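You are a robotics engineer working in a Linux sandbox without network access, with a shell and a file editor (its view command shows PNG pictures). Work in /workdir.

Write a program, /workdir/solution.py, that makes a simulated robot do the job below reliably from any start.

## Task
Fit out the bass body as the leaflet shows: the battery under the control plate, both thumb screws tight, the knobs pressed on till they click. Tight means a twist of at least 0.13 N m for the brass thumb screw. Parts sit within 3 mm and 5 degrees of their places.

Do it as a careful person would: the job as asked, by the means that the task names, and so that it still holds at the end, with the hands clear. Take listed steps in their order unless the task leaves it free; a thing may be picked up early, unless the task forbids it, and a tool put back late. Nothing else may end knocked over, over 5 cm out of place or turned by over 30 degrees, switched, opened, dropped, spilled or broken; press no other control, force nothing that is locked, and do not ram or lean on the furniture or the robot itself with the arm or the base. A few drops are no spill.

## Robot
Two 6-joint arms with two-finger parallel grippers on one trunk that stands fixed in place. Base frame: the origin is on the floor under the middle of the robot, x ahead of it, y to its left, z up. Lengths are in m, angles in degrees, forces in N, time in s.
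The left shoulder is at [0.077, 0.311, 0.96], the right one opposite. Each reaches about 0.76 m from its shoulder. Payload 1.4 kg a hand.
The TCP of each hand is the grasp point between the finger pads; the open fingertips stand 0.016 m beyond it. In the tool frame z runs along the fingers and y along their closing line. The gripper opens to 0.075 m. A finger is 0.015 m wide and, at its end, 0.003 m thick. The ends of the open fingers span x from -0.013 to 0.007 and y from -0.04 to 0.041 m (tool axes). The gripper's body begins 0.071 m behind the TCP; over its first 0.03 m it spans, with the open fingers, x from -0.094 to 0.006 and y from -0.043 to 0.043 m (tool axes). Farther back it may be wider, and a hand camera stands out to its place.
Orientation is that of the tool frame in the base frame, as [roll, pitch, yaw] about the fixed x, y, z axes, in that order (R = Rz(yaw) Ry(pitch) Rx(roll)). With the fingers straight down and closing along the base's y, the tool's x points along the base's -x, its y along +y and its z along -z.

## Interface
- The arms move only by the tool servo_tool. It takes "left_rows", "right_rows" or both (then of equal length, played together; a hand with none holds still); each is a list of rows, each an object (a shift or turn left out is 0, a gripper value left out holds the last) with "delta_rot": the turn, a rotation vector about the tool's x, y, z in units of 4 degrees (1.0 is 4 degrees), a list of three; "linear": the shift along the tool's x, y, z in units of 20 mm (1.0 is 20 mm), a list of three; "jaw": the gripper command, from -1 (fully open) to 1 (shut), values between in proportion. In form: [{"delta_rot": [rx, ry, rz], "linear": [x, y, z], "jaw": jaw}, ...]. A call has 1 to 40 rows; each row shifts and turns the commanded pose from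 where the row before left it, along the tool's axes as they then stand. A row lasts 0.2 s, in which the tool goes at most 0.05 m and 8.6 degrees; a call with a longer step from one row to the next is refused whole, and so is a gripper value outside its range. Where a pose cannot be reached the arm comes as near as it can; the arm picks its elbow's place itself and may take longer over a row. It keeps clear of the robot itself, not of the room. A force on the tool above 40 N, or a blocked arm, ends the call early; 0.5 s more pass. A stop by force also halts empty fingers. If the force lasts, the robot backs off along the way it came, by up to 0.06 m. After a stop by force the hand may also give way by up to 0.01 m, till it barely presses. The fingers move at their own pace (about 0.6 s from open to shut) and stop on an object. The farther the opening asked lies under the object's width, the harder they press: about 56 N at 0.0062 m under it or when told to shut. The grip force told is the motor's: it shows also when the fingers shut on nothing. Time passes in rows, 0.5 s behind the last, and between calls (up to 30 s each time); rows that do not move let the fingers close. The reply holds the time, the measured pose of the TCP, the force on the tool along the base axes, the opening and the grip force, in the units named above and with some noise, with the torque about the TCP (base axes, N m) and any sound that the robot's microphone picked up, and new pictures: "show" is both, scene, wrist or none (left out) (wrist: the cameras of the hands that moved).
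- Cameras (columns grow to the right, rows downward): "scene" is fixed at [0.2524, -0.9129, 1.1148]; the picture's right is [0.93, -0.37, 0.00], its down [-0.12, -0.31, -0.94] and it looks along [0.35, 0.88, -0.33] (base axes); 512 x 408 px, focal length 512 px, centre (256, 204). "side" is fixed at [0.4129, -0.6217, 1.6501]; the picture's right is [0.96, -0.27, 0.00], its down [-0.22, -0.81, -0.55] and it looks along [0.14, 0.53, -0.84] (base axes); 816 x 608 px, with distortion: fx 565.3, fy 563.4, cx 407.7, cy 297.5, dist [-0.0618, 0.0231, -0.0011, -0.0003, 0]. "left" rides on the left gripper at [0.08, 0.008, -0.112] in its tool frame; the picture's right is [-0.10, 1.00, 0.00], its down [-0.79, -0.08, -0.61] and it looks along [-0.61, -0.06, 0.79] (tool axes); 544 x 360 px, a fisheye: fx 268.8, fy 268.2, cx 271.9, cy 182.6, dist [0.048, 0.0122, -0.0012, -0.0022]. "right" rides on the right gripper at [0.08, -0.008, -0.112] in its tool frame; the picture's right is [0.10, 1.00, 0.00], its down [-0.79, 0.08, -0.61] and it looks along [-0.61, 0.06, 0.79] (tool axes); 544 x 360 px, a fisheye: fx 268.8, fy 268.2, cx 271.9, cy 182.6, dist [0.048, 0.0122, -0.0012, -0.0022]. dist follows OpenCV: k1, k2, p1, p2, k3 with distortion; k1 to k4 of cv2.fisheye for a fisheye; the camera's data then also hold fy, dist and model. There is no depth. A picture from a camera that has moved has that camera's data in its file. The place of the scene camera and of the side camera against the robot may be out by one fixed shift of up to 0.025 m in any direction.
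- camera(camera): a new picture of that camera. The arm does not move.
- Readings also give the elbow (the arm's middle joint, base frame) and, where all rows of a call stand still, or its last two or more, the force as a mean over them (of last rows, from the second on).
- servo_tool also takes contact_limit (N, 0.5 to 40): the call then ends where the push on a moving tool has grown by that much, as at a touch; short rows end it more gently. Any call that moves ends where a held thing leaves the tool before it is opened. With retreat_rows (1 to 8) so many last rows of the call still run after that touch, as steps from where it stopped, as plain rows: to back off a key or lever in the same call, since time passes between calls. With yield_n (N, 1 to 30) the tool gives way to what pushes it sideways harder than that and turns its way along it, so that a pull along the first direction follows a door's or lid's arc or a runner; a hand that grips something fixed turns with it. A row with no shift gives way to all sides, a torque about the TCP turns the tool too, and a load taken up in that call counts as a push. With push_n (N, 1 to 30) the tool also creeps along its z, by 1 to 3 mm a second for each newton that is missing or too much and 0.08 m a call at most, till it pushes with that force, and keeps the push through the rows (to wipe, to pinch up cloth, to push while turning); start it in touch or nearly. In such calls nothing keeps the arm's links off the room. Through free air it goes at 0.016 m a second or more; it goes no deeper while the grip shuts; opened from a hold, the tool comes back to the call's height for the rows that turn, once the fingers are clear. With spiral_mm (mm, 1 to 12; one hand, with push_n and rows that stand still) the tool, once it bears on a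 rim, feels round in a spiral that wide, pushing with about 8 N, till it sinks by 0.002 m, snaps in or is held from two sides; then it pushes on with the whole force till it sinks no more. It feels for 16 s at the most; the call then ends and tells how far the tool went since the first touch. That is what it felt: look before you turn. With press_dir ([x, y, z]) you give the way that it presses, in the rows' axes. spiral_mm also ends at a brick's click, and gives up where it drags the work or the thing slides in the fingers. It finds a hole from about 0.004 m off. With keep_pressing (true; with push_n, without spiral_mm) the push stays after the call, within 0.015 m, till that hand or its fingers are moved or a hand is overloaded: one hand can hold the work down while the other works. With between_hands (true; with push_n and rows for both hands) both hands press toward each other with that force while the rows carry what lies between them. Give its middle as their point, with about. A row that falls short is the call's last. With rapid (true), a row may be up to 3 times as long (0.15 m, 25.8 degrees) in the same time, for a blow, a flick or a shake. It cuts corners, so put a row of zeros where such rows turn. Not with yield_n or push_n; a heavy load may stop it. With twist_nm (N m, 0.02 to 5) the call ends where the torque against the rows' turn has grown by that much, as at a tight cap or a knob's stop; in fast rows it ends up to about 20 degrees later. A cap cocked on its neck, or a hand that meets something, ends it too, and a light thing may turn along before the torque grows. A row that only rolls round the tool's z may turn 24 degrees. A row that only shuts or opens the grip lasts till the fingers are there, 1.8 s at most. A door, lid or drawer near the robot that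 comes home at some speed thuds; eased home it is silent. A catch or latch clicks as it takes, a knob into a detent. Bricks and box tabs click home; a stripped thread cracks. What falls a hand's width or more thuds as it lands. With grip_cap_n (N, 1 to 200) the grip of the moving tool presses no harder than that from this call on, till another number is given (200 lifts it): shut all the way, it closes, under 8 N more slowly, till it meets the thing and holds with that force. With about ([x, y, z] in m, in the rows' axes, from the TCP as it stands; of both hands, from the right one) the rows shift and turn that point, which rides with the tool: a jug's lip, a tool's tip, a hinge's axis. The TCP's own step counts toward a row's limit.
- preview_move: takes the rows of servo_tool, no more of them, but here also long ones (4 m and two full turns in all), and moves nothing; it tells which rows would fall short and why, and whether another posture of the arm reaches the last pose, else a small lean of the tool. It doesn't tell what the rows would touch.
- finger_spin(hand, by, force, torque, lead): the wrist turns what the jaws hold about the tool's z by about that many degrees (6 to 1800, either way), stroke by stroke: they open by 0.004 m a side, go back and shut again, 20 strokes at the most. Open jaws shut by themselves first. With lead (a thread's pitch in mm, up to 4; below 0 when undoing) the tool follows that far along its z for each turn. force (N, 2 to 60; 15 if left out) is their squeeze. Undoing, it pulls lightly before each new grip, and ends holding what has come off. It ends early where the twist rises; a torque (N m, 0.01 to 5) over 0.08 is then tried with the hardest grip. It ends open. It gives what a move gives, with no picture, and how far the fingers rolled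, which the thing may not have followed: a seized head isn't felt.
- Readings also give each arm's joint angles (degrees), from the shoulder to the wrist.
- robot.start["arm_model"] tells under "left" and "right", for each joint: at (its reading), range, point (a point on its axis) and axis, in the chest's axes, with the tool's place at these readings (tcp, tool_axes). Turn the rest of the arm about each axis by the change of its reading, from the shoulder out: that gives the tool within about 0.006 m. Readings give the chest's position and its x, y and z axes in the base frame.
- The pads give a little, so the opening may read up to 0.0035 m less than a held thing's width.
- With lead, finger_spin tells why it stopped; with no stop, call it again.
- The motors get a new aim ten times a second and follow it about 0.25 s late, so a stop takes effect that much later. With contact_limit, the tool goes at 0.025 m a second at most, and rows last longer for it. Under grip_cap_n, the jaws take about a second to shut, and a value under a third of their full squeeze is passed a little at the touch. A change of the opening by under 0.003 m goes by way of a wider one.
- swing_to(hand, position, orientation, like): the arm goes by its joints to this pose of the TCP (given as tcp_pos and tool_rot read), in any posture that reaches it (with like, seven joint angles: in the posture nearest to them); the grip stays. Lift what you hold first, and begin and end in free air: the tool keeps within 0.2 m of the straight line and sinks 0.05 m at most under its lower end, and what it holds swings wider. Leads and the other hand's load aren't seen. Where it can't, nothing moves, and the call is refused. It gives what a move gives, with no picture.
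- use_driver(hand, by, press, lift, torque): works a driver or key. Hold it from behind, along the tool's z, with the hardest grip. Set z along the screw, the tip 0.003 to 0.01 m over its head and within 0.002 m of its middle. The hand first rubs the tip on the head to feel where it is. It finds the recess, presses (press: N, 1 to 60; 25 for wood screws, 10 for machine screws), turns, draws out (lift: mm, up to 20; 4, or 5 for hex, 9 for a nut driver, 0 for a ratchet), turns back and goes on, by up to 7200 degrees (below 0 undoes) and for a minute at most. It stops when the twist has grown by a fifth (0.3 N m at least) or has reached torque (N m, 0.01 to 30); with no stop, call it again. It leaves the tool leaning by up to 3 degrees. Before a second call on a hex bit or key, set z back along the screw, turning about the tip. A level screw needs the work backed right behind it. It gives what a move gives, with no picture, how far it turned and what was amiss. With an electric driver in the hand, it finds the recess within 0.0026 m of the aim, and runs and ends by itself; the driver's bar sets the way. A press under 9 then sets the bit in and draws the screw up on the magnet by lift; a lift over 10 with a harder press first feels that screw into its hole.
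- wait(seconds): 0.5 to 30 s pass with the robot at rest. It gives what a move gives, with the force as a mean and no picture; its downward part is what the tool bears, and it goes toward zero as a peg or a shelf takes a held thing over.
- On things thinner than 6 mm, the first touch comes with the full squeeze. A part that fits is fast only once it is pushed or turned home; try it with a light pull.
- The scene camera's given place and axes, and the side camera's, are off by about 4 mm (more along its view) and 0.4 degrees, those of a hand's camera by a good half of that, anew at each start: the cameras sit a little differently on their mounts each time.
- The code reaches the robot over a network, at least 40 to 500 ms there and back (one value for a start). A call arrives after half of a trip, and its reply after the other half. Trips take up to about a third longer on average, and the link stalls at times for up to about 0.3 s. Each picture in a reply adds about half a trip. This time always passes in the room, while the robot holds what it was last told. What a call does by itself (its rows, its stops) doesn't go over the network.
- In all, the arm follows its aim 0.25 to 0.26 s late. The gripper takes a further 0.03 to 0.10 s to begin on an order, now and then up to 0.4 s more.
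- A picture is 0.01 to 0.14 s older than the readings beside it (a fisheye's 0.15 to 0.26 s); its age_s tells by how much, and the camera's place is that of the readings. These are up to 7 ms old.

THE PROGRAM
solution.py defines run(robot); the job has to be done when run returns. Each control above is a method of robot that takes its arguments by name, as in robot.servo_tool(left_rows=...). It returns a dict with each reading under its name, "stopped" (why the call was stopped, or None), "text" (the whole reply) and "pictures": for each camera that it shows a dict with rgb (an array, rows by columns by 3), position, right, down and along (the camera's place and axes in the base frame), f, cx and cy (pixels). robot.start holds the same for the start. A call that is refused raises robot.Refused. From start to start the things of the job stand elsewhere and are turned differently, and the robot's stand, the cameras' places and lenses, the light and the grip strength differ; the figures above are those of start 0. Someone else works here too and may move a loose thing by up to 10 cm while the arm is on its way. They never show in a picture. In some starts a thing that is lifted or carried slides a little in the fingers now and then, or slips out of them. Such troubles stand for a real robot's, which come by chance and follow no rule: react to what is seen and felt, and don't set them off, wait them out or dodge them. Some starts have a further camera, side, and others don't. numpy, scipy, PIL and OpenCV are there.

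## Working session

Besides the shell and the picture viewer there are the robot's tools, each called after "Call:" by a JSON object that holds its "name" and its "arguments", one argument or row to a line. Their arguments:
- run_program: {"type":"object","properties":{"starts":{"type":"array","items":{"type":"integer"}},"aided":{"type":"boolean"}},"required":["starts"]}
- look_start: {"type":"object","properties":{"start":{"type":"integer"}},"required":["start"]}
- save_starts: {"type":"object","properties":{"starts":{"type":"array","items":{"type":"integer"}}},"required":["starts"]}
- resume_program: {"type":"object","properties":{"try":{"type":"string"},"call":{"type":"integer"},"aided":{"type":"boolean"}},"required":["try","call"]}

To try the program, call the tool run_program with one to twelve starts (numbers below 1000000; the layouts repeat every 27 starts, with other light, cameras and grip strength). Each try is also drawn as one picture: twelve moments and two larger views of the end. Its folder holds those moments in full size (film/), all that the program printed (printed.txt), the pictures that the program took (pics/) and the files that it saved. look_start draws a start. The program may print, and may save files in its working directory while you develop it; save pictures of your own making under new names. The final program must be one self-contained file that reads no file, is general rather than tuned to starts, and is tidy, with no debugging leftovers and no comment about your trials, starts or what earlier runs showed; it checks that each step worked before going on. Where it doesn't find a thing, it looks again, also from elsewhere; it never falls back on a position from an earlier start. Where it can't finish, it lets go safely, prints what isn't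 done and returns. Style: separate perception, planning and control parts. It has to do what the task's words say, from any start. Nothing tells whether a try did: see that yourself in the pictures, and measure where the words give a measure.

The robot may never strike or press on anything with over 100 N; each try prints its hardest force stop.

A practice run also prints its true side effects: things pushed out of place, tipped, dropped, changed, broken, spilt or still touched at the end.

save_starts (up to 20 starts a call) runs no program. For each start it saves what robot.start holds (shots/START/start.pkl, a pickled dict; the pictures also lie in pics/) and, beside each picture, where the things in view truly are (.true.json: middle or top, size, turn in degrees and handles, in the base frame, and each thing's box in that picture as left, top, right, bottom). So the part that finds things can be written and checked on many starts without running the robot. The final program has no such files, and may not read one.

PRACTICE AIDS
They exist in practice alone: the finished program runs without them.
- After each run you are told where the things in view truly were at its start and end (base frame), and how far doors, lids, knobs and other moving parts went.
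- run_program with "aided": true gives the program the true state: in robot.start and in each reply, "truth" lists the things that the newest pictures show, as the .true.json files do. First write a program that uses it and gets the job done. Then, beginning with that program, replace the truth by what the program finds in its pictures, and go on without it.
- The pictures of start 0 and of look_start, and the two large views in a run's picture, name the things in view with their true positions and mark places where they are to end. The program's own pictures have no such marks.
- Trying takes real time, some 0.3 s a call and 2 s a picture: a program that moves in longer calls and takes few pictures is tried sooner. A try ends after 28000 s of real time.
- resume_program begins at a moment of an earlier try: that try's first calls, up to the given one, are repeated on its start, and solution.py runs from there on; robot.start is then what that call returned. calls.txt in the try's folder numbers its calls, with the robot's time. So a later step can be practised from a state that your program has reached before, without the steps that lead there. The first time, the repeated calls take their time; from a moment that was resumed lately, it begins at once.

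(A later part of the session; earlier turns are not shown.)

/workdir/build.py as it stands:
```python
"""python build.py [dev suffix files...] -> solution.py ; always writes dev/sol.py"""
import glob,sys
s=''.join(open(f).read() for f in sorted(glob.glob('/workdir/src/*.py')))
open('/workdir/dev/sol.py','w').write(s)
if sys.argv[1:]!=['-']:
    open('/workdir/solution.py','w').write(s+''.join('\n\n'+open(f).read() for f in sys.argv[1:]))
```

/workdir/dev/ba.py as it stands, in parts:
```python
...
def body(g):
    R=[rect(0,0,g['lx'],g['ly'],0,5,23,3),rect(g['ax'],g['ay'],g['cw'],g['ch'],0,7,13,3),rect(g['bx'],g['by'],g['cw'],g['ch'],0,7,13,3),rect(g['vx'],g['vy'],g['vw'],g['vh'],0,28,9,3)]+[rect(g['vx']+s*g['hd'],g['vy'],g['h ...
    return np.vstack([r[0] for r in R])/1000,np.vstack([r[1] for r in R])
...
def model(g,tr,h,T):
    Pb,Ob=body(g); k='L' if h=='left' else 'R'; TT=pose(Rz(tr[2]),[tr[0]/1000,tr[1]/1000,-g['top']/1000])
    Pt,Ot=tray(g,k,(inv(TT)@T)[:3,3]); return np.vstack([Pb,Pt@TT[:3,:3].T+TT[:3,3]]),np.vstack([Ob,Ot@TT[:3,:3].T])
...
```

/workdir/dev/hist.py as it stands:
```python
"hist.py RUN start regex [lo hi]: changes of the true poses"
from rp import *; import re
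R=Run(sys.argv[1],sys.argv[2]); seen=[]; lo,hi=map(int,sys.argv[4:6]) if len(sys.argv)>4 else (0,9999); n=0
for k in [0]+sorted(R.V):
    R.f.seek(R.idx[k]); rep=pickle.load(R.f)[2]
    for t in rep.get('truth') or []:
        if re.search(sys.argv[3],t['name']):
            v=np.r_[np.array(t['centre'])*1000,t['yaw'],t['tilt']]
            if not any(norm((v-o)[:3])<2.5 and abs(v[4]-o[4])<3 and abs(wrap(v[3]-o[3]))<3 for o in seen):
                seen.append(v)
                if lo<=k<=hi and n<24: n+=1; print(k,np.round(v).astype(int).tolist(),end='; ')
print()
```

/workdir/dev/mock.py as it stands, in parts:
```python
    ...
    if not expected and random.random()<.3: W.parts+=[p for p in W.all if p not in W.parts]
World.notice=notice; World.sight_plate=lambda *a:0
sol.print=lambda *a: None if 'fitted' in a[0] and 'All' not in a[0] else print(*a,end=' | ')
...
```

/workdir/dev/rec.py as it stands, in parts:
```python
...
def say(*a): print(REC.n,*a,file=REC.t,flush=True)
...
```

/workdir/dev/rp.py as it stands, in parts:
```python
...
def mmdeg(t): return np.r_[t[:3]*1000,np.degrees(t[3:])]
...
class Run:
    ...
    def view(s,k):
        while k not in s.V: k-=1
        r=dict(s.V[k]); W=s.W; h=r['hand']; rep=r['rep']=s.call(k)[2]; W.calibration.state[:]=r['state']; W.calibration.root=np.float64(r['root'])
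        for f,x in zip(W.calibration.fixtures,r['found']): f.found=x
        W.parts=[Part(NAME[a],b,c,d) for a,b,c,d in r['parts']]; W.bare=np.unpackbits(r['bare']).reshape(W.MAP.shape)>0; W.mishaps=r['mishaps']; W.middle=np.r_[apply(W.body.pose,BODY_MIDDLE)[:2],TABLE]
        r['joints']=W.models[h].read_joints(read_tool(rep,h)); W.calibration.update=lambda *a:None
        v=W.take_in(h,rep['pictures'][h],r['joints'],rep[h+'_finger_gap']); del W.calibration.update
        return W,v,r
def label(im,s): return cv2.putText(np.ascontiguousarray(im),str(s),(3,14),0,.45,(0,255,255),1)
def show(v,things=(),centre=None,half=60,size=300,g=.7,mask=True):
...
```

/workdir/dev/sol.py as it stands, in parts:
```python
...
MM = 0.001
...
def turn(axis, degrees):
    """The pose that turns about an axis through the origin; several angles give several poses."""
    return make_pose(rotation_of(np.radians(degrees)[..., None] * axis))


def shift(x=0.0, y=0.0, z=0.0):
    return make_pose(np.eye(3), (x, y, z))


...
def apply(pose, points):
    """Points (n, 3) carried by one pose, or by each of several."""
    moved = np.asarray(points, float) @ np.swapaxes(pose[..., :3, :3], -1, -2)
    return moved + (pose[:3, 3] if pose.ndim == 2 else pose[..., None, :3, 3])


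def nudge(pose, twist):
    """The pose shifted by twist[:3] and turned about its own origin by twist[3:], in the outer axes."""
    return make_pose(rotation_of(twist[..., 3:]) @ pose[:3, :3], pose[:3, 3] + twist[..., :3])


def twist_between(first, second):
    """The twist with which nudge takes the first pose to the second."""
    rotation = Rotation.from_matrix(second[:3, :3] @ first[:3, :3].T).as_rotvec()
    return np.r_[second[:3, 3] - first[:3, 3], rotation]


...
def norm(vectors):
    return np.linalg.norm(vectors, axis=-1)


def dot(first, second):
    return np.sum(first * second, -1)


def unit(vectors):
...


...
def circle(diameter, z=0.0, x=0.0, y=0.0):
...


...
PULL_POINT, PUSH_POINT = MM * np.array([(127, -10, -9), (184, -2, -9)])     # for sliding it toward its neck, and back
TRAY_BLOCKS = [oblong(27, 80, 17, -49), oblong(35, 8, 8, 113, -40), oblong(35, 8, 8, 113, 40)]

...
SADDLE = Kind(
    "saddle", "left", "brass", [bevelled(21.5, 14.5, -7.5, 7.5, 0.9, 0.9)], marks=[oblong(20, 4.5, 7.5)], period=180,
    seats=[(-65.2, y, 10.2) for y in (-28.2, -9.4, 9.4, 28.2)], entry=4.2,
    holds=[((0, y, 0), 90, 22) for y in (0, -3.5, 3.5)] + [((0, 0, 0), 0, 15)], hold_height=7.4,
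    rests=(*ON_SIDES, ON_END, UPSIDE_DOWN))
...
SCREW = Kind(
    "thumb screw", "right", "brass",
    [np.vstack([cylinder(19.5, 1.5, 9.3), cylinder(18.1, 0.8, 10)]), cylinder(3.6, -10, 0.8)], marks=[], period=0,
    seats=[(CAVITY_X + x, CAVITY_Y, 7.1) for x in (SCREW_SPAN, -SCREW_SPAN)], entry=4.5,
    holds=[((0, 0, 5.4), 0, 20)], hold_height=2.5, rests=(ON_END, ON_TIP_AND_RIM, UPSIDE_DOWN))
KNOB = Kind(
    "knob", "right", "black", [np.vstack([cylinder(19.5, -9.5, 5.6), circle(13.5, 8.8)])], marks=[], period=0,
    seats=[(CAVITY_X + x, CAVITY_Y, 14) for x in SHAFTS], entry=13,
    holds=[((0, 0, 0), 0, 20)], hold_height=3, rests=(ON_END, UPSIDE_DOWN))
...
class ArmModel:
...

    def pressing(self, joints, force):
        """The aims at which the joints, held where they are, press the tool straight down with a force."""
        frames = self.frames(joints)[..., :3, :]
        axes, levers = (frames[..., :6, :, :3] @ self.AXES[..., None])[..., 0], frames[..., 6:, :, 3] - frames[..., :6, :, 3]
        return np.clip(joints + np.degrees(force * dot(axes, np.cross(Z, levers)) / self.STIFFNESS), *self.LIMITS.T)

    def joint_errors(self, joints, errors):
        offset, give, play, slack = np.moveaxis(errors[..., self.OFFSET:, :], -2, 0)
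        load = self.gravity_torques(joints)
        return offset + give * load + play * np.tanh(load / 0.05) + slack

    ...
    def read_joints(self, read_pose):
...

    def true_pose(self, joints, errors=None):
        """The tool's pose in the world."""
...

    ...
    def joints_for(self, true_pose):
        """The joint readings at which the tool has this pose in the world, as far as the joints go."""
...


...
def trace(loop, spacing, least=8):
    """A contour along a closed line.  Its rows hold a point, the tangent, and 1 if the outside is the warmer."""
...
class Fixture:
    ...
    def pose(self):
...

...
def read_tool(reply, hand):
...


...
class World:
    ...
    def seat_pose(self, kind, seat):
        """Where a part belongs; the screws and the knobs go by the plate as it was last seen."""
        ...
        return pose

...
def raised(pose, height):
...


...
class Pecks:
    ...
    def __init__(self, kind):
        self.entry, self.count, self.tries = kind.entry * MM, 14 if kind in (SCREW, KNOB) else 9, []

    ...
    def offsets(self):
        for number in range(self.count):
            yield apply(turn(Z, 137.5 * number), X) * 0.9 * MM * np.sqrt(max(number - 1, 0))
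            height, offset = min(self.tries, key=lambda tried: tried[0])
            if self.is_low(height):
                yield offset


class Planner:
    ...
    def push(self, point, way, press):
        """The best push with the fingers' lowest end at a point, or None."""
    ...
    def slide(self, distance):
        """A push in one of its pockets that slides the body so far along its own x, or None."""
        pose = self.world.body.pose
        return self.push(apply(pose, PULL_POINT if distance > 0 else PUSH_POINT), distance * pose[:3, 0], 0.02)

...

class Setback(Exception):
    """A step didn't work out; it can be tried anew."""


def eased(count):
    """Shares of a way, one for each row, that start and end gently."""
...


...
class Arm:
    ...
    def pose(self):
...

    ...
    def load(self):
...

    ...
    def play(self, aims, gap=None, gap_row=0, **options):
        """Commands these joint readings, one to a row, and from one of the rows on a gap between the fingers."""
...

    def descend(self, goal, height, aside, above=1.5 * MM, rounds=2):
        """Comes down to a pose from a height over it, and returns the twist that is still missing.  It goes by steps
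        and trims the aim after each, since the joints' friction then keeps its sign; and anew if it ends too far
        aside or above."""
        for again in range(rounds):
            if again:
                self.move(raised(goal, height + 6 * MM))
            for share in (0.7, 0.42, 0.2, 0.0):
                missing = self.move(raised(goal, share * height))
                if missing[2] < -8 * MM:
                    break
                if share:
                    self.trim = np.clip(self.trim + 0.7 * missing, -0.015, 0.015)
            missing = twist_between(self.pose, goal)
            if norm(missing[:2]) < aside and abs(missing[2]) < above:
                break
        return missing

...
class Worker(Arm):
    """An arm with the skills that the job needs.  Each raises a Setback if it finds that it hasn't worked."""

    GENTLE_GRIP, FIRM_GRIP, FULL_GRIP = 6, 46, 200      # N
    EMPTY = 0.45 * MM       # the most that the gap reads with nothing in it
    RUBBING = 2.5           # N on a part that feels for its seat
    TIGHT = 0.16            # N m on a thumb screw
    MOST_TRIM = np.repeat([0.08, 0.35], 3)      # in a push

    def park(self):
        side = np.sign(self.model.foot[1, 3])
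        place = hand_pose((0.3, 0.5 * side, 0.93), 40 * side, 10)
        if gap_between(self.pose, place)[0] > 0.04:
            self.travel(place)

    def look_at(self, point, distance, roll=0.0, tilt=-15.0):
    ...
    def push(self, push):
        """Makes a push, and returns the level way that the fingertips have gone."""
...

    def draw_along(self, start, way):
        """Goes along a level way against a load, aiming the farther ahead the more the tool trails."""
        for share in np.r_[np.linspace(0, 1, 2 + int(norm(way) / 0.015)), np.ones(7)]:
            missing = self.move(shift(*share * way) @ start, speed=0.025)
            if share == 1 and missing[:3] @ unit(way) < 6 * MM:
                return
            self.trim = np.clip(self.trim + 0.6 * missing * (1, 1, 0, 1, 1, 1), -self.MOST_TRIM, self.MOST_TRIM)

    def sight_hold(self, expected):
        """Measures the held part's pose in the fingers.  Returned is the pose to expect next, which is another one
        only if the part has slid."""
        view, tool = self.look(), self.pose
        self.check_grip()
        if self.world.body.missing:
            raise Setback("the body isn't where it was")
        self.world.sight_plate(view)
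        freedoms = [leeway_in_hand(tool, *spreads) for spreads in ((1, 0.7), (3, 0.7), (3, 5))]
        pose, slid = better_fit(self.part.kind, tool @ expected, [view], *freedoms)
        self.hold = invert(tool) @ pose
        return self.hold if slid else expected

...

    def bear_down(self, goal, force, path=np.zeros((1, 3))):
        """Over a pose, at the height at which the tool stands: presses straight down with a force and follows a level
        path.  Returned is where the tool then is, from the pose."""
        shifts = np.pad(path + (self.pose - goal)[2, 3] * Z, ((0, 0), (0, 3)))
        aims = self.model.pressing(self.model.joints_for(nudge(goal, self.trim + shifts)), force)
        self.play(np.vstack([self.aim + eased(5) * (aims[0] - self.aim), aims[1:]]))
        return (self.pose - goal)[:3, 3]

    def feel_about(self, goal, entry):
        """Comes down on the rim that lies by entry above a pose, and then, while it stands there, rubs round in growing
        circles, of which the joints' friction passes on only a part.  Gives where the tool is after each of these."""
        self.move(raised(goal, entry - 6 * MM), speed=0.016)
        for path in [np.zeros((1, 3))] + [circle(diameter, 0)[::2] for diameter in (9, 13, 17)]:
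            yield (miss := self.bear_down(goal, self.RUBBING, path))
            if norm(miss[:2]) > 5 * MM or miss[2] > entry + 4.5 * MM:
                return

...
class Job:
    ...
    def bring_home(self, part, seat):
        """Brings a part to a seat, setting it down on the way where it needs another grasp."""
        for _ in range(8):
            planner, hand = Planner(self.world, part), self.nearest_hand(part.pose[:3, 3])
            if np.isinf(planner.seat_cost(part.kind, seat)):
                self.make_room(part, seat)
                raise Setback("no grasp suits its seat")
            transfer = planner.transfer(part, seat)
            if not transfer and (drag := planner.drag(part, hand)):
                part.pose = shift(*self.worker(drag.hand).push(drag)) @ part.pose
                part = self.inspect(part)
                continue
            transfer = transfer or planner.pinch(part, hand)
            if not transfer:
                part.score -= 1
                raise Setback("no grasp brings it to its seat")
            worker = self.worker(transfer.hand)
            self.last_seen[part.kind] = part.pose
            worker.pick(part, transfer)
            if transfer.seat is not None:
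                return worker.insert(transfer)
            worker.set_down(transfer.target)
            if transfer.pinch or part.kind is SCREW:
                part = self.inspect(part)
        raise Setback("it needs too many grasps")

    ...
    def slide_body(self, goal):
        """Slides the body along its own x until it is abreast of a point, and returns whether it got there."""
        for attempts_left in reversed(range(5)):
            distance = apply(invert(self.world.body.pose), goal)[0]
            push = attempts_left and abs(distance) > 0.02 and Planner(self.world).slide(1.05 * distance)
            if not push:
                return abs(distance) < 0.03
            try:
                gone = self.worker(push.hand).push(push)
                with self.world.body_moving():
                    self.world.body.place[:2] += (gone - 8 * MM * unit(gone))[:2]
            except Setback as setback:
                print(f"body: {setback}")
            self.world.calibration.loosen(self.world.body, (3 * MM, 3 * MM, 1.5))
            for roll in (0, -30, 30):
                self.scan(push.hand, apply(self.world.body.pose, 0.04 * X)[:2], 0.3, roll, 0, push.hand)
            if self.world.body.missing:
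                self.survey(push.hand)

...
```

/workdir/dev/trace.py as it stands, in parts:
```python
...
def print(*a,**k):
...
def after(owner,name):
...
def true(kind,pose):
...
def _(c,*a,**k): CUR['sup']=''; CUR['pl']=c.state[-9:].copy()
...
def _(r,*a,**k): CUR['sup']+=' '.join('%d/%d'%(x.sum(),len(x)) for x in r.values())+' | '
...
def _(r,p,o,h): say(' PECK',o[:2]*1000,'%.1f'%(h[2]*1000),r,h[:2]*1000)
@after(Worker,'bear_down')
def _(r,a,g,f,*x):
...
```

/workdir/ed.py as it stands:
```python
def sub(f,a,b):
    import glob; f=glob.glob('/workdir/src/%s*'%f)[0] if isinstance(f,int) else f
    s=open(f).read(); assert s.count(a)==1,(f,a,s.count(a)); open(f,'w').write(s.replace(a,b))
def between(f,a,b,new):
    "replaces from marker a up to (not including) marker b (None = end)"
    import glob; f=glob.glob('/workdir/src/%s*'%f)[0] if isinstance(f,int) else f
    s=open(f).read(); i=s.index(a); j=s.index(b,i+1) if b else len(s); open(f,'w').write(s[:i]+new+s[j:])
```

```bash
cd /workdir && grep RUB runs/020_start16/trace.txt | python -c "
import sys,json
for l in sys.stdin:
    v=json.loads(l.split('RUB ')[1])
    if v[0]==1.5: print(l.split()[0],v[3])" | tr -d ','; cd dev; python rp.py 020 full 16:144 7:143; grep -h "PICK saddle . seat [0-9]" ../runs/019_start*/trace.txt | grep -E "> r\S+ t(3|4|5)[0-9]" | cut -c1-110
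```

```text
89 [[0.9 1.3 7.8] [0.6 0.7 3.5] [1.4 1.0 3.3] [1.8 0.1 3.6] [1.2 -0.2 3.7] [1.5 -0.1 3.9]]
131 [[-2.6 -1.1 5.9] [-1.7 -1.3 3.7] [-1.1 -1.0 3.6] [-0.1 -1.1 3.5] [-0.4 -1.3 3.5] [0.1 -1.1 3.7]]
174 [[2.1 1.3 7.4] [3.7 -2.1 4.6] [4.0 -1.5 4.8] [2.7 -0.3 4.6] [2.3 -0.3 4.2] [1.0 -0.3 4.3]]
216 [[-1.7 1.6 6.7] [0.0 -0.0 3.5] [0.5 0.3 3.4] [0.1 -0.1 3.3] [0.4 -0.4 3.5] [3.1 -6.9 4.5]]
259 [[1.1 -1.7 8.2] [2.1 -2.9 4.3] [2.4 -2.3 4.7] [-0.0 -1.0 3.5] [-0.0 -1.2 3.7] [5.6 -10.1 4.4]]
301 [[0.5 1.8 7.5] [0.3 0.3 3.2] [1.3 0.9 3.5] [1.6 0.3 3.6] [1.8 -0.6 3.4] [6.7 -4.1 4.3]]
100 PICK saddle l seat 0  w15 r0.63 t48 j6:-12 m26 > r0.50 t48 j6:-42 m52 [0.  0.  9.4] [412.7 -62.3 772.2]
151 PICK saddle l seat 1  w22 r0.38 t48 j6:84 m33 > r0.49 t48 j6:44 m48 [ 0.  -3.5  9.4] [413.1 -44.9 772.2]
208 PICK saddle l seat 3  w22 r0.29 t48 j6:-47 m20 > r0.46 t48 j6:50 m46 [0.  3.5 9.4] [413.5  -7.3 772.2]
107 PICK saddle l seat 2  w22 r0.42 t48 j6:41 m50 > r0.43 t48 j6:33 m48 [0.  3.5 9.4] [324.2 -43.1 772.2]
78 PICK saddle l seat 2  w22 r0.28 t48 j6:-32 m13 > r0.34 t48 j6:34 m30 [0.  3.5 9.4] [256.6  11.2 772.2]
115 PICK saddle l seat 0  w22 r0.59 t36 j6:-22 m20 > r0.38 t36 j6:30 m47 [-0.  -3.5  9.4] [256.7 -26.4 772.2]
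223 PICK saddle l seat 3  w22 r0.46 t48 j6:81 m36 > r0.29 t48 j6:46 m21 [ 0.  -3.5  9.4] [256.8  71.1 772.2]
102 PICK saddle r seat 2  w22 r0.56 t30 j6:28 m29 > r0.44 t30 j6:-54 m61 [-0.  -3.5  9.4] [415.7 -37.3 772.2]
125 PICK saddle r seat 2  w22 r0.60 t36 j6:9 m26 > r0.37 t36 j6:-40 m46 [0.  3.5 9.4] [314.  -29.5 772.2]
187 PICK saddle r seat 3  w22 r0.60 t36 j6:9 m27 > r0.38 t36 j6:-37 m48 [-0.  -3.5  9.4] [315.  -11.  772.2]
47 PICK saddle l seat 0  w22 r0.62 t42 j6:-22 m17 > r0.50 t42 j6:37 m57 [0.  0.  9.4] [377.2 -88.3 772.2]
93 PICK saddle l seat 1  w22 r0.45 t48 j6:31 m56 > r0.48 t48 j6:38 m51 [0.  3.5 9.4] [377.6 -69.3 772.2]
157 PICK saddle l seat 3  w22 r0.40 t48 j6:4 m35 > r0.45 t48 j6:43 m48 [0.  3.5 9.4] [377.9 -31.5 772.2]
47 PICK saddle l seat 0  w22 r0.59 t42 j6:48 m13 > r0.42 t42 j6:40 m54 [0.  0.  9.4] [330.9 -24.1 772.2]
149 PICK saddle l seat 3  w15 r0.38 t48 j6:-44 m42 > r0.61 t48 j6:-31 m23 [0.  0.  9.4] [530.7 -97.7 772.2]
193 PICK saddle r seat 2  w22 r0.54 t42 j6:42 m48 > r0.52 t42 j6:-64 m41 [0.  0.  9.4] [531.5 -79.  772.2]
443 PICK saddle l seat 3  w22 r0.46 t54 j6:95 m22 > r0.61 t54 j6:50 m11 [0.  3.5 9.4] [530.2 -97.9 772.2]
486 PICK saddle l seat 0  w15 r0.45 t36 j6:-9 m62 > r0.58 t36 j6:-29 m24 [0.  0.  9.4] [533.1 -41.6 772.2]
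104 PICK saddle l seat 2  w22 r0.31 t48 j6:-14 m13 > r0.46 t48 j6:53 m45 [0.  3.5 9.4] [424.9   9.2 772.2]
```

View /workdir/v/a.png

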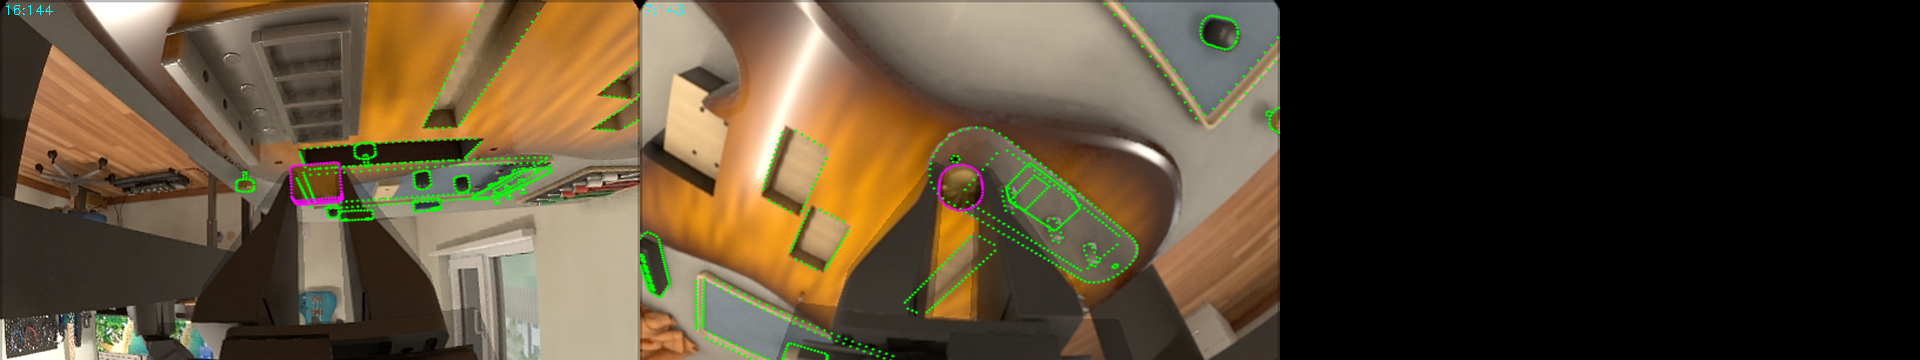

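```bash
cd /workdir/dev && cat > n.py <<'E'
from rp import *
np.set_printoptions(suppress=True,precision=1)
R=Run('020',16); W,v,r=R.view(144); hold=r['held'][1]; m=W.models['left']; seat=W.seat_pose(SADDLE,0)
print('body yaw',W.body.place[2],[ (t['yaw'],t['size']) for t in r['rep']['truth'] if 'saddle' in t['name'] or 'body' in t['name']])
for k in (144,210,211,212,213,214,215,256,257):
    R.f.seek(R.idx[k]); rep=pickle.load(R.f)[2]; P=m.true_pose(m.read_joints(read_tool(rep,'left')))@hold
    if P[0,0]<0: P=P@turn(Z,180)
    print(k,mmdeg(twist_between(seat,P)),rep['left_wrist_force'])
E
python n.py; awk '$1>170 && $1<250' ../runs/019_start70/trace.txt | grep -E "PICK|PECK|PRINT| hold" | cut -c1-130 | tail -9; python hist.py 020 7 screw; grep -E "fit screw|found screw" ../runs/020_start7/trace.txt | cut -c1-200; python rp.py 020 full 7:120,124 >/dev/null; grep -h "fit screw" ../runs/019_start*/trace.txt | grep -v seatfit | grep -v "tilt0 " | sed 's/TRUE \[.*\] yaw//' | tr -s ' ' | cut -c1-150 | head -12
```

```text
body yaw 0.19816222021037141 [(0.0, [0.512, 0.327, 0.057]), (-180.0, [0.022, 0.015, 0.015]), (166.0, [0.022, 0.015, 0.015]), (24.0, [0.022, 0.015, 0.015]), (-109.0, [0.022, 0.015, 0.015])]
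144 [-3.   0.3 23.   0.2  0.4 -0.2] [0.8, 0.0, -0.6]
210 [-1.6  1.3  6.6  0.5  0.2  0. ] [-0.1, 0.6, 0.9]
211 [ 0.4 -0.6  3.4 -0.3 -0.3  0.1] [-1.3, 1.7, 3.1]
212 [ 0.2 -0.5  3.4 -0.4 -0.5 -0. ] [0.3, 0.8, 2.2]
213 [0.7 0.  3.3 0.4 0.1 0.5] [-2.1, 2.1, 1.6]
214 [ 0.2 -0.4  3.2  0.4  0.4  0.3] [-4.1, 3.2, 3.4]
215 [ 0.4 -0.6  3.3  0.8  1.   0.3] [-3.2, 1.8, 4.4]
256 [ 3.1 -2.1  4.8  0.7 -0.   0.3] [-0.9, 1.1, 3.8]
257 [ 0.5 -0.7  3.5  1.   1.   0.2] [-2.9, 3.0, 3.9]
177 PICK saddle l seat 0  w15 r0.46 t0 j6:-3 m17 > r0.42 t0 j6:-45 m34 [0.  0.  7.4] [331.  -24.  772.2]
188  hold [ 0.1 -0.2  0.1  0.  -0.   0. ] TRUE [ 0.9 -1.5  1. ] yaw+0 tilt0 z0.799
198  PECK [0. 0.] -0.9 True
203 PRINT saddle: fitted
208 PICK saddle l seat 1  w22 r0.41 t12 j6:-53 m55 > r0.40 t12 j6:41 m51 [0.  3.5 7.4] [330.7  -5.2 772.2]
225  hold [-0.1  1.3 -0.1  0.1  0.  -0.1] TRUE [ 0.2 -0.9  0.3] yaw+0 tilt1 z0.799
230  PECK [0. 0.] 1.1 True
235 PRINT saddle: fitted
240 PICK saddle l seat 2  w22 r0.36 t0 j6:36 m51 > r0.39 t0 j6:40 m39 [0.  3.5 7.4] [330.5  13.6 772.2]
0 [345, -313, 730, 49, 0]; 0 [398, -421, 735, 97, 21]; 133 [535, -132, 794, -143, 22]; 143 [534, -133, 786, -142, 21]; 219 [531, -131, 790, -140, 21]; 
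122  fit screw  0.97/1.00 [-0.1 -0.1  0.6 -0.  -0.1  0.1] 0.98/1.00 [ 0.1 -0.6  0.9 -4.6 -2.2 -0.2] TRUE [ 0.4 -0.3 -1.5] yaw+96 tilt21 z0.735
122 found screw(394,-416,736 y0 t0 s0.78) TRUE [ 0.4 -0.3 -1.5] yaw+96 tilt21 z0.735
466 fit screw 0.94/1.00 [ 0.1 0. -0.1 -0. -0.1 0.2] 0.90/1.00 [ 0.7 0.2 0. -0.7 -4.4 -0.5] +113 tilt53 z0.727
495 fit screw 0.70/1.00 [ 0.8 0.9 -0.1 -0. 0. -0.1] 0.85/1.00 [ 0.9 0.8 -2. 0.5 1.8 -0.3] +108 tilt53 z0.727
505 fit screw 0.65/1.00 [ 0.4 -0.1 -0.3 0. 0. 0. ] 0.86/1.00 [ 3. -0.6 -2. 8.9 7.9 -1.4] -54 tilt53 z0.727
538 fit screw 1.07/1.00 [-0.1 0.1 0.5 -0. 0. -0. ] 1.04/1.00 [-0.2 0. 1. -1.1 1.3 -0.3] -49 tilt53 z0.727
604 fit screw 0.94/1.00 [ 0.2 0.1 -0.2 0. -0. -0.3] 0.92/1.00 [ 1.8 1.1 -1.8 0.5 -14.3 -1.5] +55 tilt52 z0.769
917 fit screw 1.02/1.00 [-0. -0. 0. 0. -0. -0.] 1.03/1.00 [ 0. -0. -0. 0.2 -1.1 -0.1] +99 tilt90 z0.730
941 fit screw 1.08/1.00 [-0. -0. 0. -0. 0. -0.3] 1.08/1.00 [ 0. -0.1 0.2 -1.5 -0.7 0.1] +178 tilt53 z0.727
388 fit screw 1.01/1.00 [ 0.1 -0. -0. 0. -0.1 0.1] 1.01/1.00 [ 0.2 -0.1 -0.3 -0.1 -1.2 0.1] -50 tilt180 z0.730
417 fit screw 0.93/1.00 [-0. 0.2 -0. 0. 0. -0.3] 0.96/1.00 [-0. 0.4 0.1 0.5 4. -0.2] +78 tilt90 z0.730
517 fit screw 1.04/1.00 [ 0. 0.1 -0.3 0.2 0. -0.2] 1.05/1.00 [ 0.2 0.1 -1. 3.4 -1.9 -0.6] +111 tilt180 z0.730
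541 fit screw 1.07/1.00 [-0.1 0. 0.2 0.1 -0.1 0. ] 1.04/1.00 [-0.4 -0.2 0.8 2.2 -2.1 0. ] -100 tilt180 z0.730
564 fit screw 1.03/1.00 [-0. 0. 0.2 -0. -0. -0.1] 1.03/1.00 [-0.1 0.1 0.4 -0.2 0.4 -0.1] -100 tilt90 z0.730
```

```bash
cd /workdir/dev && cat > n.py <<'E'
from rp import *; import json,glob
np.set_printoptions(suppress=True,precision=1)
# which parts lie at odd tilts at the start, per layout
for n in range(27):
    S=pickle.load(open(f'../shots/{n}/start.pkl','rb')); T={}
    for f in glob.glob(f'../shots/{n}/pics/*.true.json')+glob.glob(f'../shots/{n}/*.true.json'):
        J=json.load(open(f)); J=J if isinstance(J,list) else [x for v in J.values() if isinstance(v,list) for x in v]
        for t in J:
            if isinstance(t,dict) and 'tilt' in t and min(abs(t['tilt']-a) for a in (0,90,180))>3 and 'plate' not in t['name']: T[tuple(t['centre'])]=(t['name'][-6:],t['tilt'],t['centre'][2])
    if T: print(n,*T.values(),end='; ')
R=Run('020',7); I=[]
for k in (120,122,124,133):
    W,v,r=R.view(k); c=(r['tool']@r['held'][1])[:3,3] if r['held'] else np.array([.394,-.416,.736]); I.append(label(show(v,[],c,30,300,mask=False),r['n']))
R=Run('020',16); W,v,r=R.view(144); I.append(show(v,[(SADDLE,W.seat_pose(SADDLE,0))],W.seat_pose(SADDLE,1)[:3,3],60,300,mask=False))
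cv2.imwrite('../v/a.png',np.hstack(I)[...,::-1])
E
python n.py; sed -n 125,239p ../src/40_parts_seen.py
```

```text
7 (' screw', 21, 0.735);             cv2.fillPoly(template, [np.int32((view.project(apply(pose, kind.patch)) - pixel + half) * 8)], -1, shift=3)
        matches.append(cv2.minMaxLoc(cv2.matchTemplate(window, template, cv2.TM_CCORR))[1::2])
    best = matches.index(max(matches))
    before, after = view.on_level(np.array([pixel, pixel + matches[best][1] - half]), poses[best][2, 3])
    return matches[best][0], shift(*(after - before)) @ poses[best]


def guesses_at(kinds, view, feature, pixel, level):
    """The kinds and rough poses of parts on a level that would account for a blob of colour at a pixel."""
    guesses = []
    for kind in kinds:
        for rest in (UPRIGHT, *kind.rests):
            poses = kind.resting(rest, 15 if kind.radius < 0.02 else 10)
            middles = apply(poses, kind.pieces[0]).mean(1)
            poses[:, :3, 3] += view.on_level(pixel, level + middles[0, 2]) - middles
            cover, pose = cover_blob(kind, poses, view, feature, pixel)
            guesses.append((cover, kind, pose))
            if len(poses) > 18:
                turned_round = poses[np.argmin(dot(poses[:, 0, :3], pose[0, :3]))]
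                guesses.append((cover, kind, cover_blob(kind, [turned_round], view, feature, pixel)[1]))
    best = max(guess[0] for guess in guesses)
    return [(kind, pose) for cover, kind, pose in guesses if cover > (0.75 if tilt_of(pose) > 1 else 0.3) * best]


def plate_guesses(view, region):
    """Rough poses of the control plate, which mirrors the room and so is known by its outline alone."""
    def doubled_slopes(image):
        across, down = (np.atleast_3d(cv2.Sobel(image, cv2.CV_32F, *order)) for order in ((1, 0), (0, 1)))
        slopes = np.dstack([(across ** 2 - down ** 2).sum(2), (2 * across * down).sum(2)])
        return slopes / (norm(slopes)[..., None] + 0.3)

    grid, small, level = Grid(0.002, (0.1, -0.7), (0.95, 0.7)), Grid(0.002, (-0.09, -0.09), (0.091, 0.091)), TABLE + 0.02
    pixels = view.project(grid.at_height(level))
    slopes = doubled_slopes(np.log(sample(view.rgb, pixels) + 10))
    slopes *= cv2.erode(sample(view.clear & region & ~view.body, pixels, cv2.INTER_NEAREST), disc(1))[..., None]
    yaws, guesses = range(0, 180, 3), []
    shapes = [np.float32(small.mask([apply(turn(Z, yaw), silhouette(PLATE.pieces[0], 10 * Z))])) for yaw in yaws]
    matches = np.array([cv2.matchTemplate(slopes, doubled_slopes(cv2.GaussianBlur(shape, (0, 0), 0.8)), cv2.TM_CCORR)
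                        for shape in shapes])
    for _ in range(5):
        number, row, column = np.unravel_index(np.argmax(matches), matches.shape)
        guesses.append((PLATE, level_pose(*(grid.xy[row, column] - small.low), level + 2 * MM, yaws[number])))
        matches[:, max(row - 25, 0):row + 25, max(column - 25, 0):column + 25] = -np.inf
    return guesses


@dataclass(eq=False)
class Part:
    kind: Kind
    pose: np.ndarray
    score: float = 0.0
    seat: int = None

    @property
    def pieces(self):
        return [apply(self.pose, piece) for piece in self.kind.pieces]

    def overlaps(self, other):
        """Whether two parts would take up the same room, seen from above."""
        outlines = [cv2.convexHull(np.float32(part.pieces[0][:, :2] / MM)) for part in (self, other)]
        return cv2.intersectConvexConvex(*outlines)[0] > 0.3 * min(map(cv2.contourArea, outlines))


def best_part(guesses, views):
    """Fits guesses from the last of some views, and returns the part that all of them bear out best."""
    parts = []
    for kind, guess in guesses:
        freedom = leeway(1.2, 0.5, 0.5, 6)
        if kind is PLATE:
            freedom = np.vstack([leeway(2, 0.5, 2.5, 1.5), np.r_[0.006 * unit(guess[:3, 3] - views[-1].eye), 0, 0, 0]])
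        pose = fit_part(kind, guess, views, freedom)
        parts.append(Part(kind, pose, appraise(kind, pose, views)))
    return max(parts, key=lambda part: part.score, default=None)


def better_fit(kind, pose, views, *freedoms):
    """Fits a part with ever more freedom, and takes more only where that is clearly better.  Returned are its pose
    and whether more than the first was needed."""
    fits = [fit_part(kind, pose, views, freedom) for freedom in freedoms]
    scores = np.mean([[likeness(kind, fit, view)[1] for fit in fits] for view in views], 0)
    best = np.argmax(scores - CLEARLY * np.arange(len(fits)))
    return fits[best], best > 0


def leeway_in_hand(tool, slide, swivel):
    """The freedom of a part between the pads, which hold it across their faces, from spreads in mm and degrees."""
    across = tool[:3, 1]
    shifts = MM * np.array([slide * unit(np.cross(across, Z)), 0.6 * slide * Z, 0.6 * across])
    turns = np.radians([swivel * across, (0.3 + 0.4 * slide) * Z])
    return np.r_[np.pad(shifts, ((0, 0), (0, 3))), np.pad(turns, ((0, 0), (3, 0)))]


def coloured_parts(kinds, views, level_at, region):
    """The parts that show by their colour in a region of the last view.  level_at: the ground's height at a pixel."""
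    view, parts = views[-1], []
    for colour, shares in view.colours.items():
        alike = [kind for kind in kinds if kind.colour == colour]
        blobs = cv2.morphologyEx((shares > 127) & view.ground & region, cv2.MORPH_OPEN, disc(2))
        feature = np.float32(shares / 127 - 0.9)
        feature = np.where(view.ground, feature, np.minimum(feature, 0.2) * view.clear)
        for _ in range(10 * bool(alike)):
            count, labels, stats, middles = cv2.connectedComponentsWithStats(blobs)
            sizes = stats[1:, 4] * (norm(view.on_level(middles[1:], TABLE) - view.eye) / view.focal[0]) ** 2
            sizes[sizes > 12 * max(kind.radius for kind in alike) ** 2] = 0
            if count < 2 or sizes.max() < 0.35 * min(kind.radius for kind in alike) ** 2:
                break
            blob = 1 + np.argmax(sizes)
            part = best_part(guesses_at(alike, view, feature, middles[blob], level_at(middles[blob])), views)
            spent = labels == blob
            if part and part.score > SURE_ENOUGH:
                parts.append(part)
                spent = view.paint([silhouette(apply(part.pose, part.kind.corners), view.eye)], 3) > 0
                feature[spent] = -0.3
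            blobs[spent] = 0
    return parts
```

View /workdir/v/a.png

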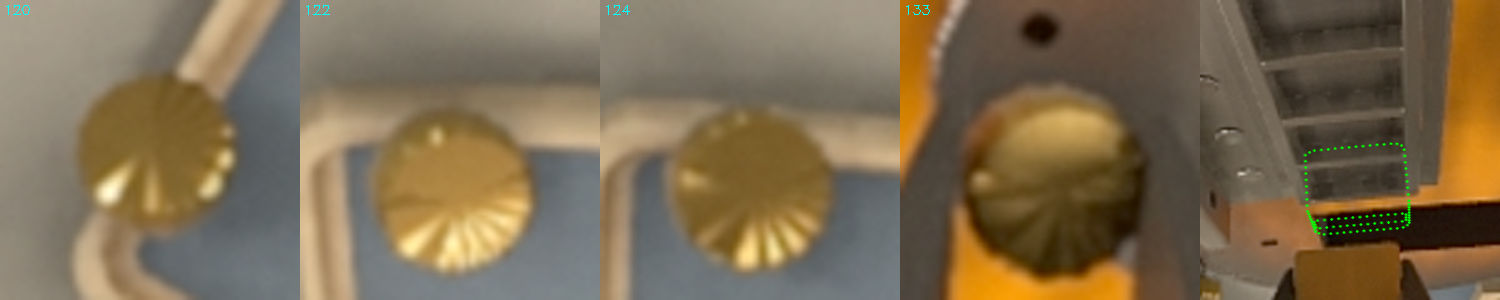

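```bash
cd /workdir && cat > e.py <<'E'
from ed import *
between(20,'    def pressing(','    def joint_errors','''    def pressing(self, joints, force):
        """The aims at which the joints, held where they are, make the tool exert a force."""
        frames = self.frames(joints)[..., :3, :]
        axes = (frames[..., :6, :, :3] @ self.AXES[..., None])[..., 0]
        torques = dot(axes, np.cross(frames[..., 6:, :, 3] - frames[..., :6, :, 3], force))
        return np.clip(joints + np.degrees(torques / self.STIFFNESS), *self.LIMITS.T)

''')
sub(60,'''    def descend(self''','''    def press(self, goal, force, path=STANDSTILL):
        """Exerts a force at a pose, and on a path of shifts from it.  Simply aiming beyond what the tool touches would
        push it aslant, since the joints give unequally."""
        poses = nudge(goal, self.trim + np.pad(path, ((0, 0), (0, 3))))
        aims = self.model.pressing(self.model.joints_for(poses), force)
        self.play(np.vstack([self.aim + eased(5) * (aims[0] - self.aim), aims[1:]]))

    def descend(self''')
sub(60,'''class Setback(''','''STANDSTILL = np.zeros((1, 3))       # a path that leads nowhere


class Setback(''')
between(65,'    def draw_along','    def sight_hold','''    def draw_along(self, start, way):
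        """Goes along a level way against a load, pushing the harder the longer the tool trails."""
        force = np.zeros(3)
        for share in np.r_[np.linspace(0, 1, 2 + int(norm(way) / 0.012)), np.ones(8)]:
            goal = shift(*share * way) @ start
            self.press(goal, force)
            missing = (goal - self.pose)[:3, 3] * (1, 1, 0)
            if share == 1 and missing @ unit(way) < 5 * MM:
                return
            force = force + 80 * missing
            force = unit(force) * min(norm(force), self.HARDEST_PUSH)

''')
between(65,'    MOST_TRIM','\n    def park','''    HARDEST_PUSH = 16       # N
''')
between(65,'    def bear_down','    def feel_about','''    def bear_down(self, goal, force, path=STANDSTILL):
        """Presses down over a pose, at the height at which the tool stands, and returns where it then is from the pose."""
        self.press(raised(goal, (self.pose - goal)[2, 3]), -force * Z, path)
        return (self.pose - goal)[:3, 3]

''')
sub(65,'[np.zeros((1, 3))] + [circle(diameter, 0)[::2] for diameter in (9, 13, 17)]','[STANDSTILL] + [circle(diameter)[::2] for diameter in (9, 13, 17, 20)]')
sub(65,'RUBBING = 2.5 ','RUBBING = 1.7 ')
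sub(50,'''        return self.push(apply(pose, PULL_POINT if distance > 0 else PUSH_POINT), distance * pose[:3, 0], 0.02)''','''        way = (distance + np.sign(distance) * POCKET_PLAY) * pose[:3, 0]
        return self.push(apply(pose, PULL_POINT if distance > 0 else PUSH_POINT), way, 0.01)''')
sub(15,'''TRAY_BLOCKS =''','''POCKET_PLAY = 0.011         # how far the fingertips go from there before the body follows
TRAY_BLOCKS =''')
sub(70,'slide(1.05 * distance)','slide(distance)')
sub(70,'(gone - 8 * MM * unit(gone))[:2]','max(norm(gone) - POCKET_PLAY, 0) * unit(gone)[:2]')
sub(50,'self.entry, self.count, self.tries = kind.entry * MM, 14 if kind in (SCREW, KNOB) else 9, []','self.entry, self.tries = kind.entry * MM, []')
sub(50,'range(self.count)','range(8)')
sub(50,'0.9 * MM * np.sqrt(max(number - 1, 0))','1.1 * MM * np.sqrt(max(number - 1, 0))')
sub('/workdir/dev/trace.py',"@after(Worker,'bear_down')","@after(Arm,'press')\ndef _(r,a,g,f,*x):\n    if f[2]==0: say(' draw',f,(a.pose-g)[:3,3]*1000,a.reply[a.hand+'_wrist_force'])\n@after(Worker,'bear_down')")
E
python e.py && python build.py dev/rec.py dev/trace.py && cd dev && timeout 500 python mock.py '[4,8]' 0.005 0.0 2>&1 | tail -8; cd ..
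rm -rf src_021; cp -r src src_021
```

```text
4 long pickup: force | thumb screw: force | All parts are fitted. | 742 calls 4337 rows 19s
8 saddle: force | saddle: no grasp brings it to its seat | saddle: no grasp brings it to its seat | saddle: no grasp brings it to its seat | saddle: no grasp brings it to its seat | saddle: no grasp brings it to its seat | saddle: no grasp brings it to its seat | saddle: no grasp brings it to its seat | saddle: no grasp brings it to its seat | saddle: no grasp brings it to its seat | saddle: no grasp brings it to its seat | saddle: no grasp brings it to its seat | saddle: no grasp brings it to its seat | cream pickup: force | long pickup: force | long pickup: no grasp brings it to its seat | long pickup: no grasp brings it to its seat | long pickup: no grasp brings it to its seat | long pickup: no grasp brings it to its seat | long pickup: no grasp brings it to its seat | long pickup: no grasp brings it to its seat | long pickup: no grasp brings it to its seat | long pickup: no grasp brings it to its seat | long pickup: force | long pickup: no grasp brings it to its seat | battery: force | thumb screw: force | thumb screw: force | thumb screw: force | thumb screw: force | knob: force | NOT DONE: 1 x saddle, 1 x long pickup | 1150 calls 7154 rows 94s
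```

```bash
cd /workdir/dev && sed -i "s/^World.notice=notice;/wrapm(Planner,'pinch',lambda a,p,h:print('pinch@',np.round(p.pose[:3,3],3),end=' '))\nWorld.notice=notice;/" mock.py && timeout 500 python mock.py '[8]' 0.005 0.0 2>&1 | grep -o "pinch@ \[[^]]*\]" | uniq -c
```

```text
     12 pinch@ [0.41 0.03 0.75]
      1 pinch@ [0.7  0.24 0.73]
      9 pinch@ [0.47 0.01 0.74]
      1 pinch@ [ 0.47 -0.19  0.73]
```

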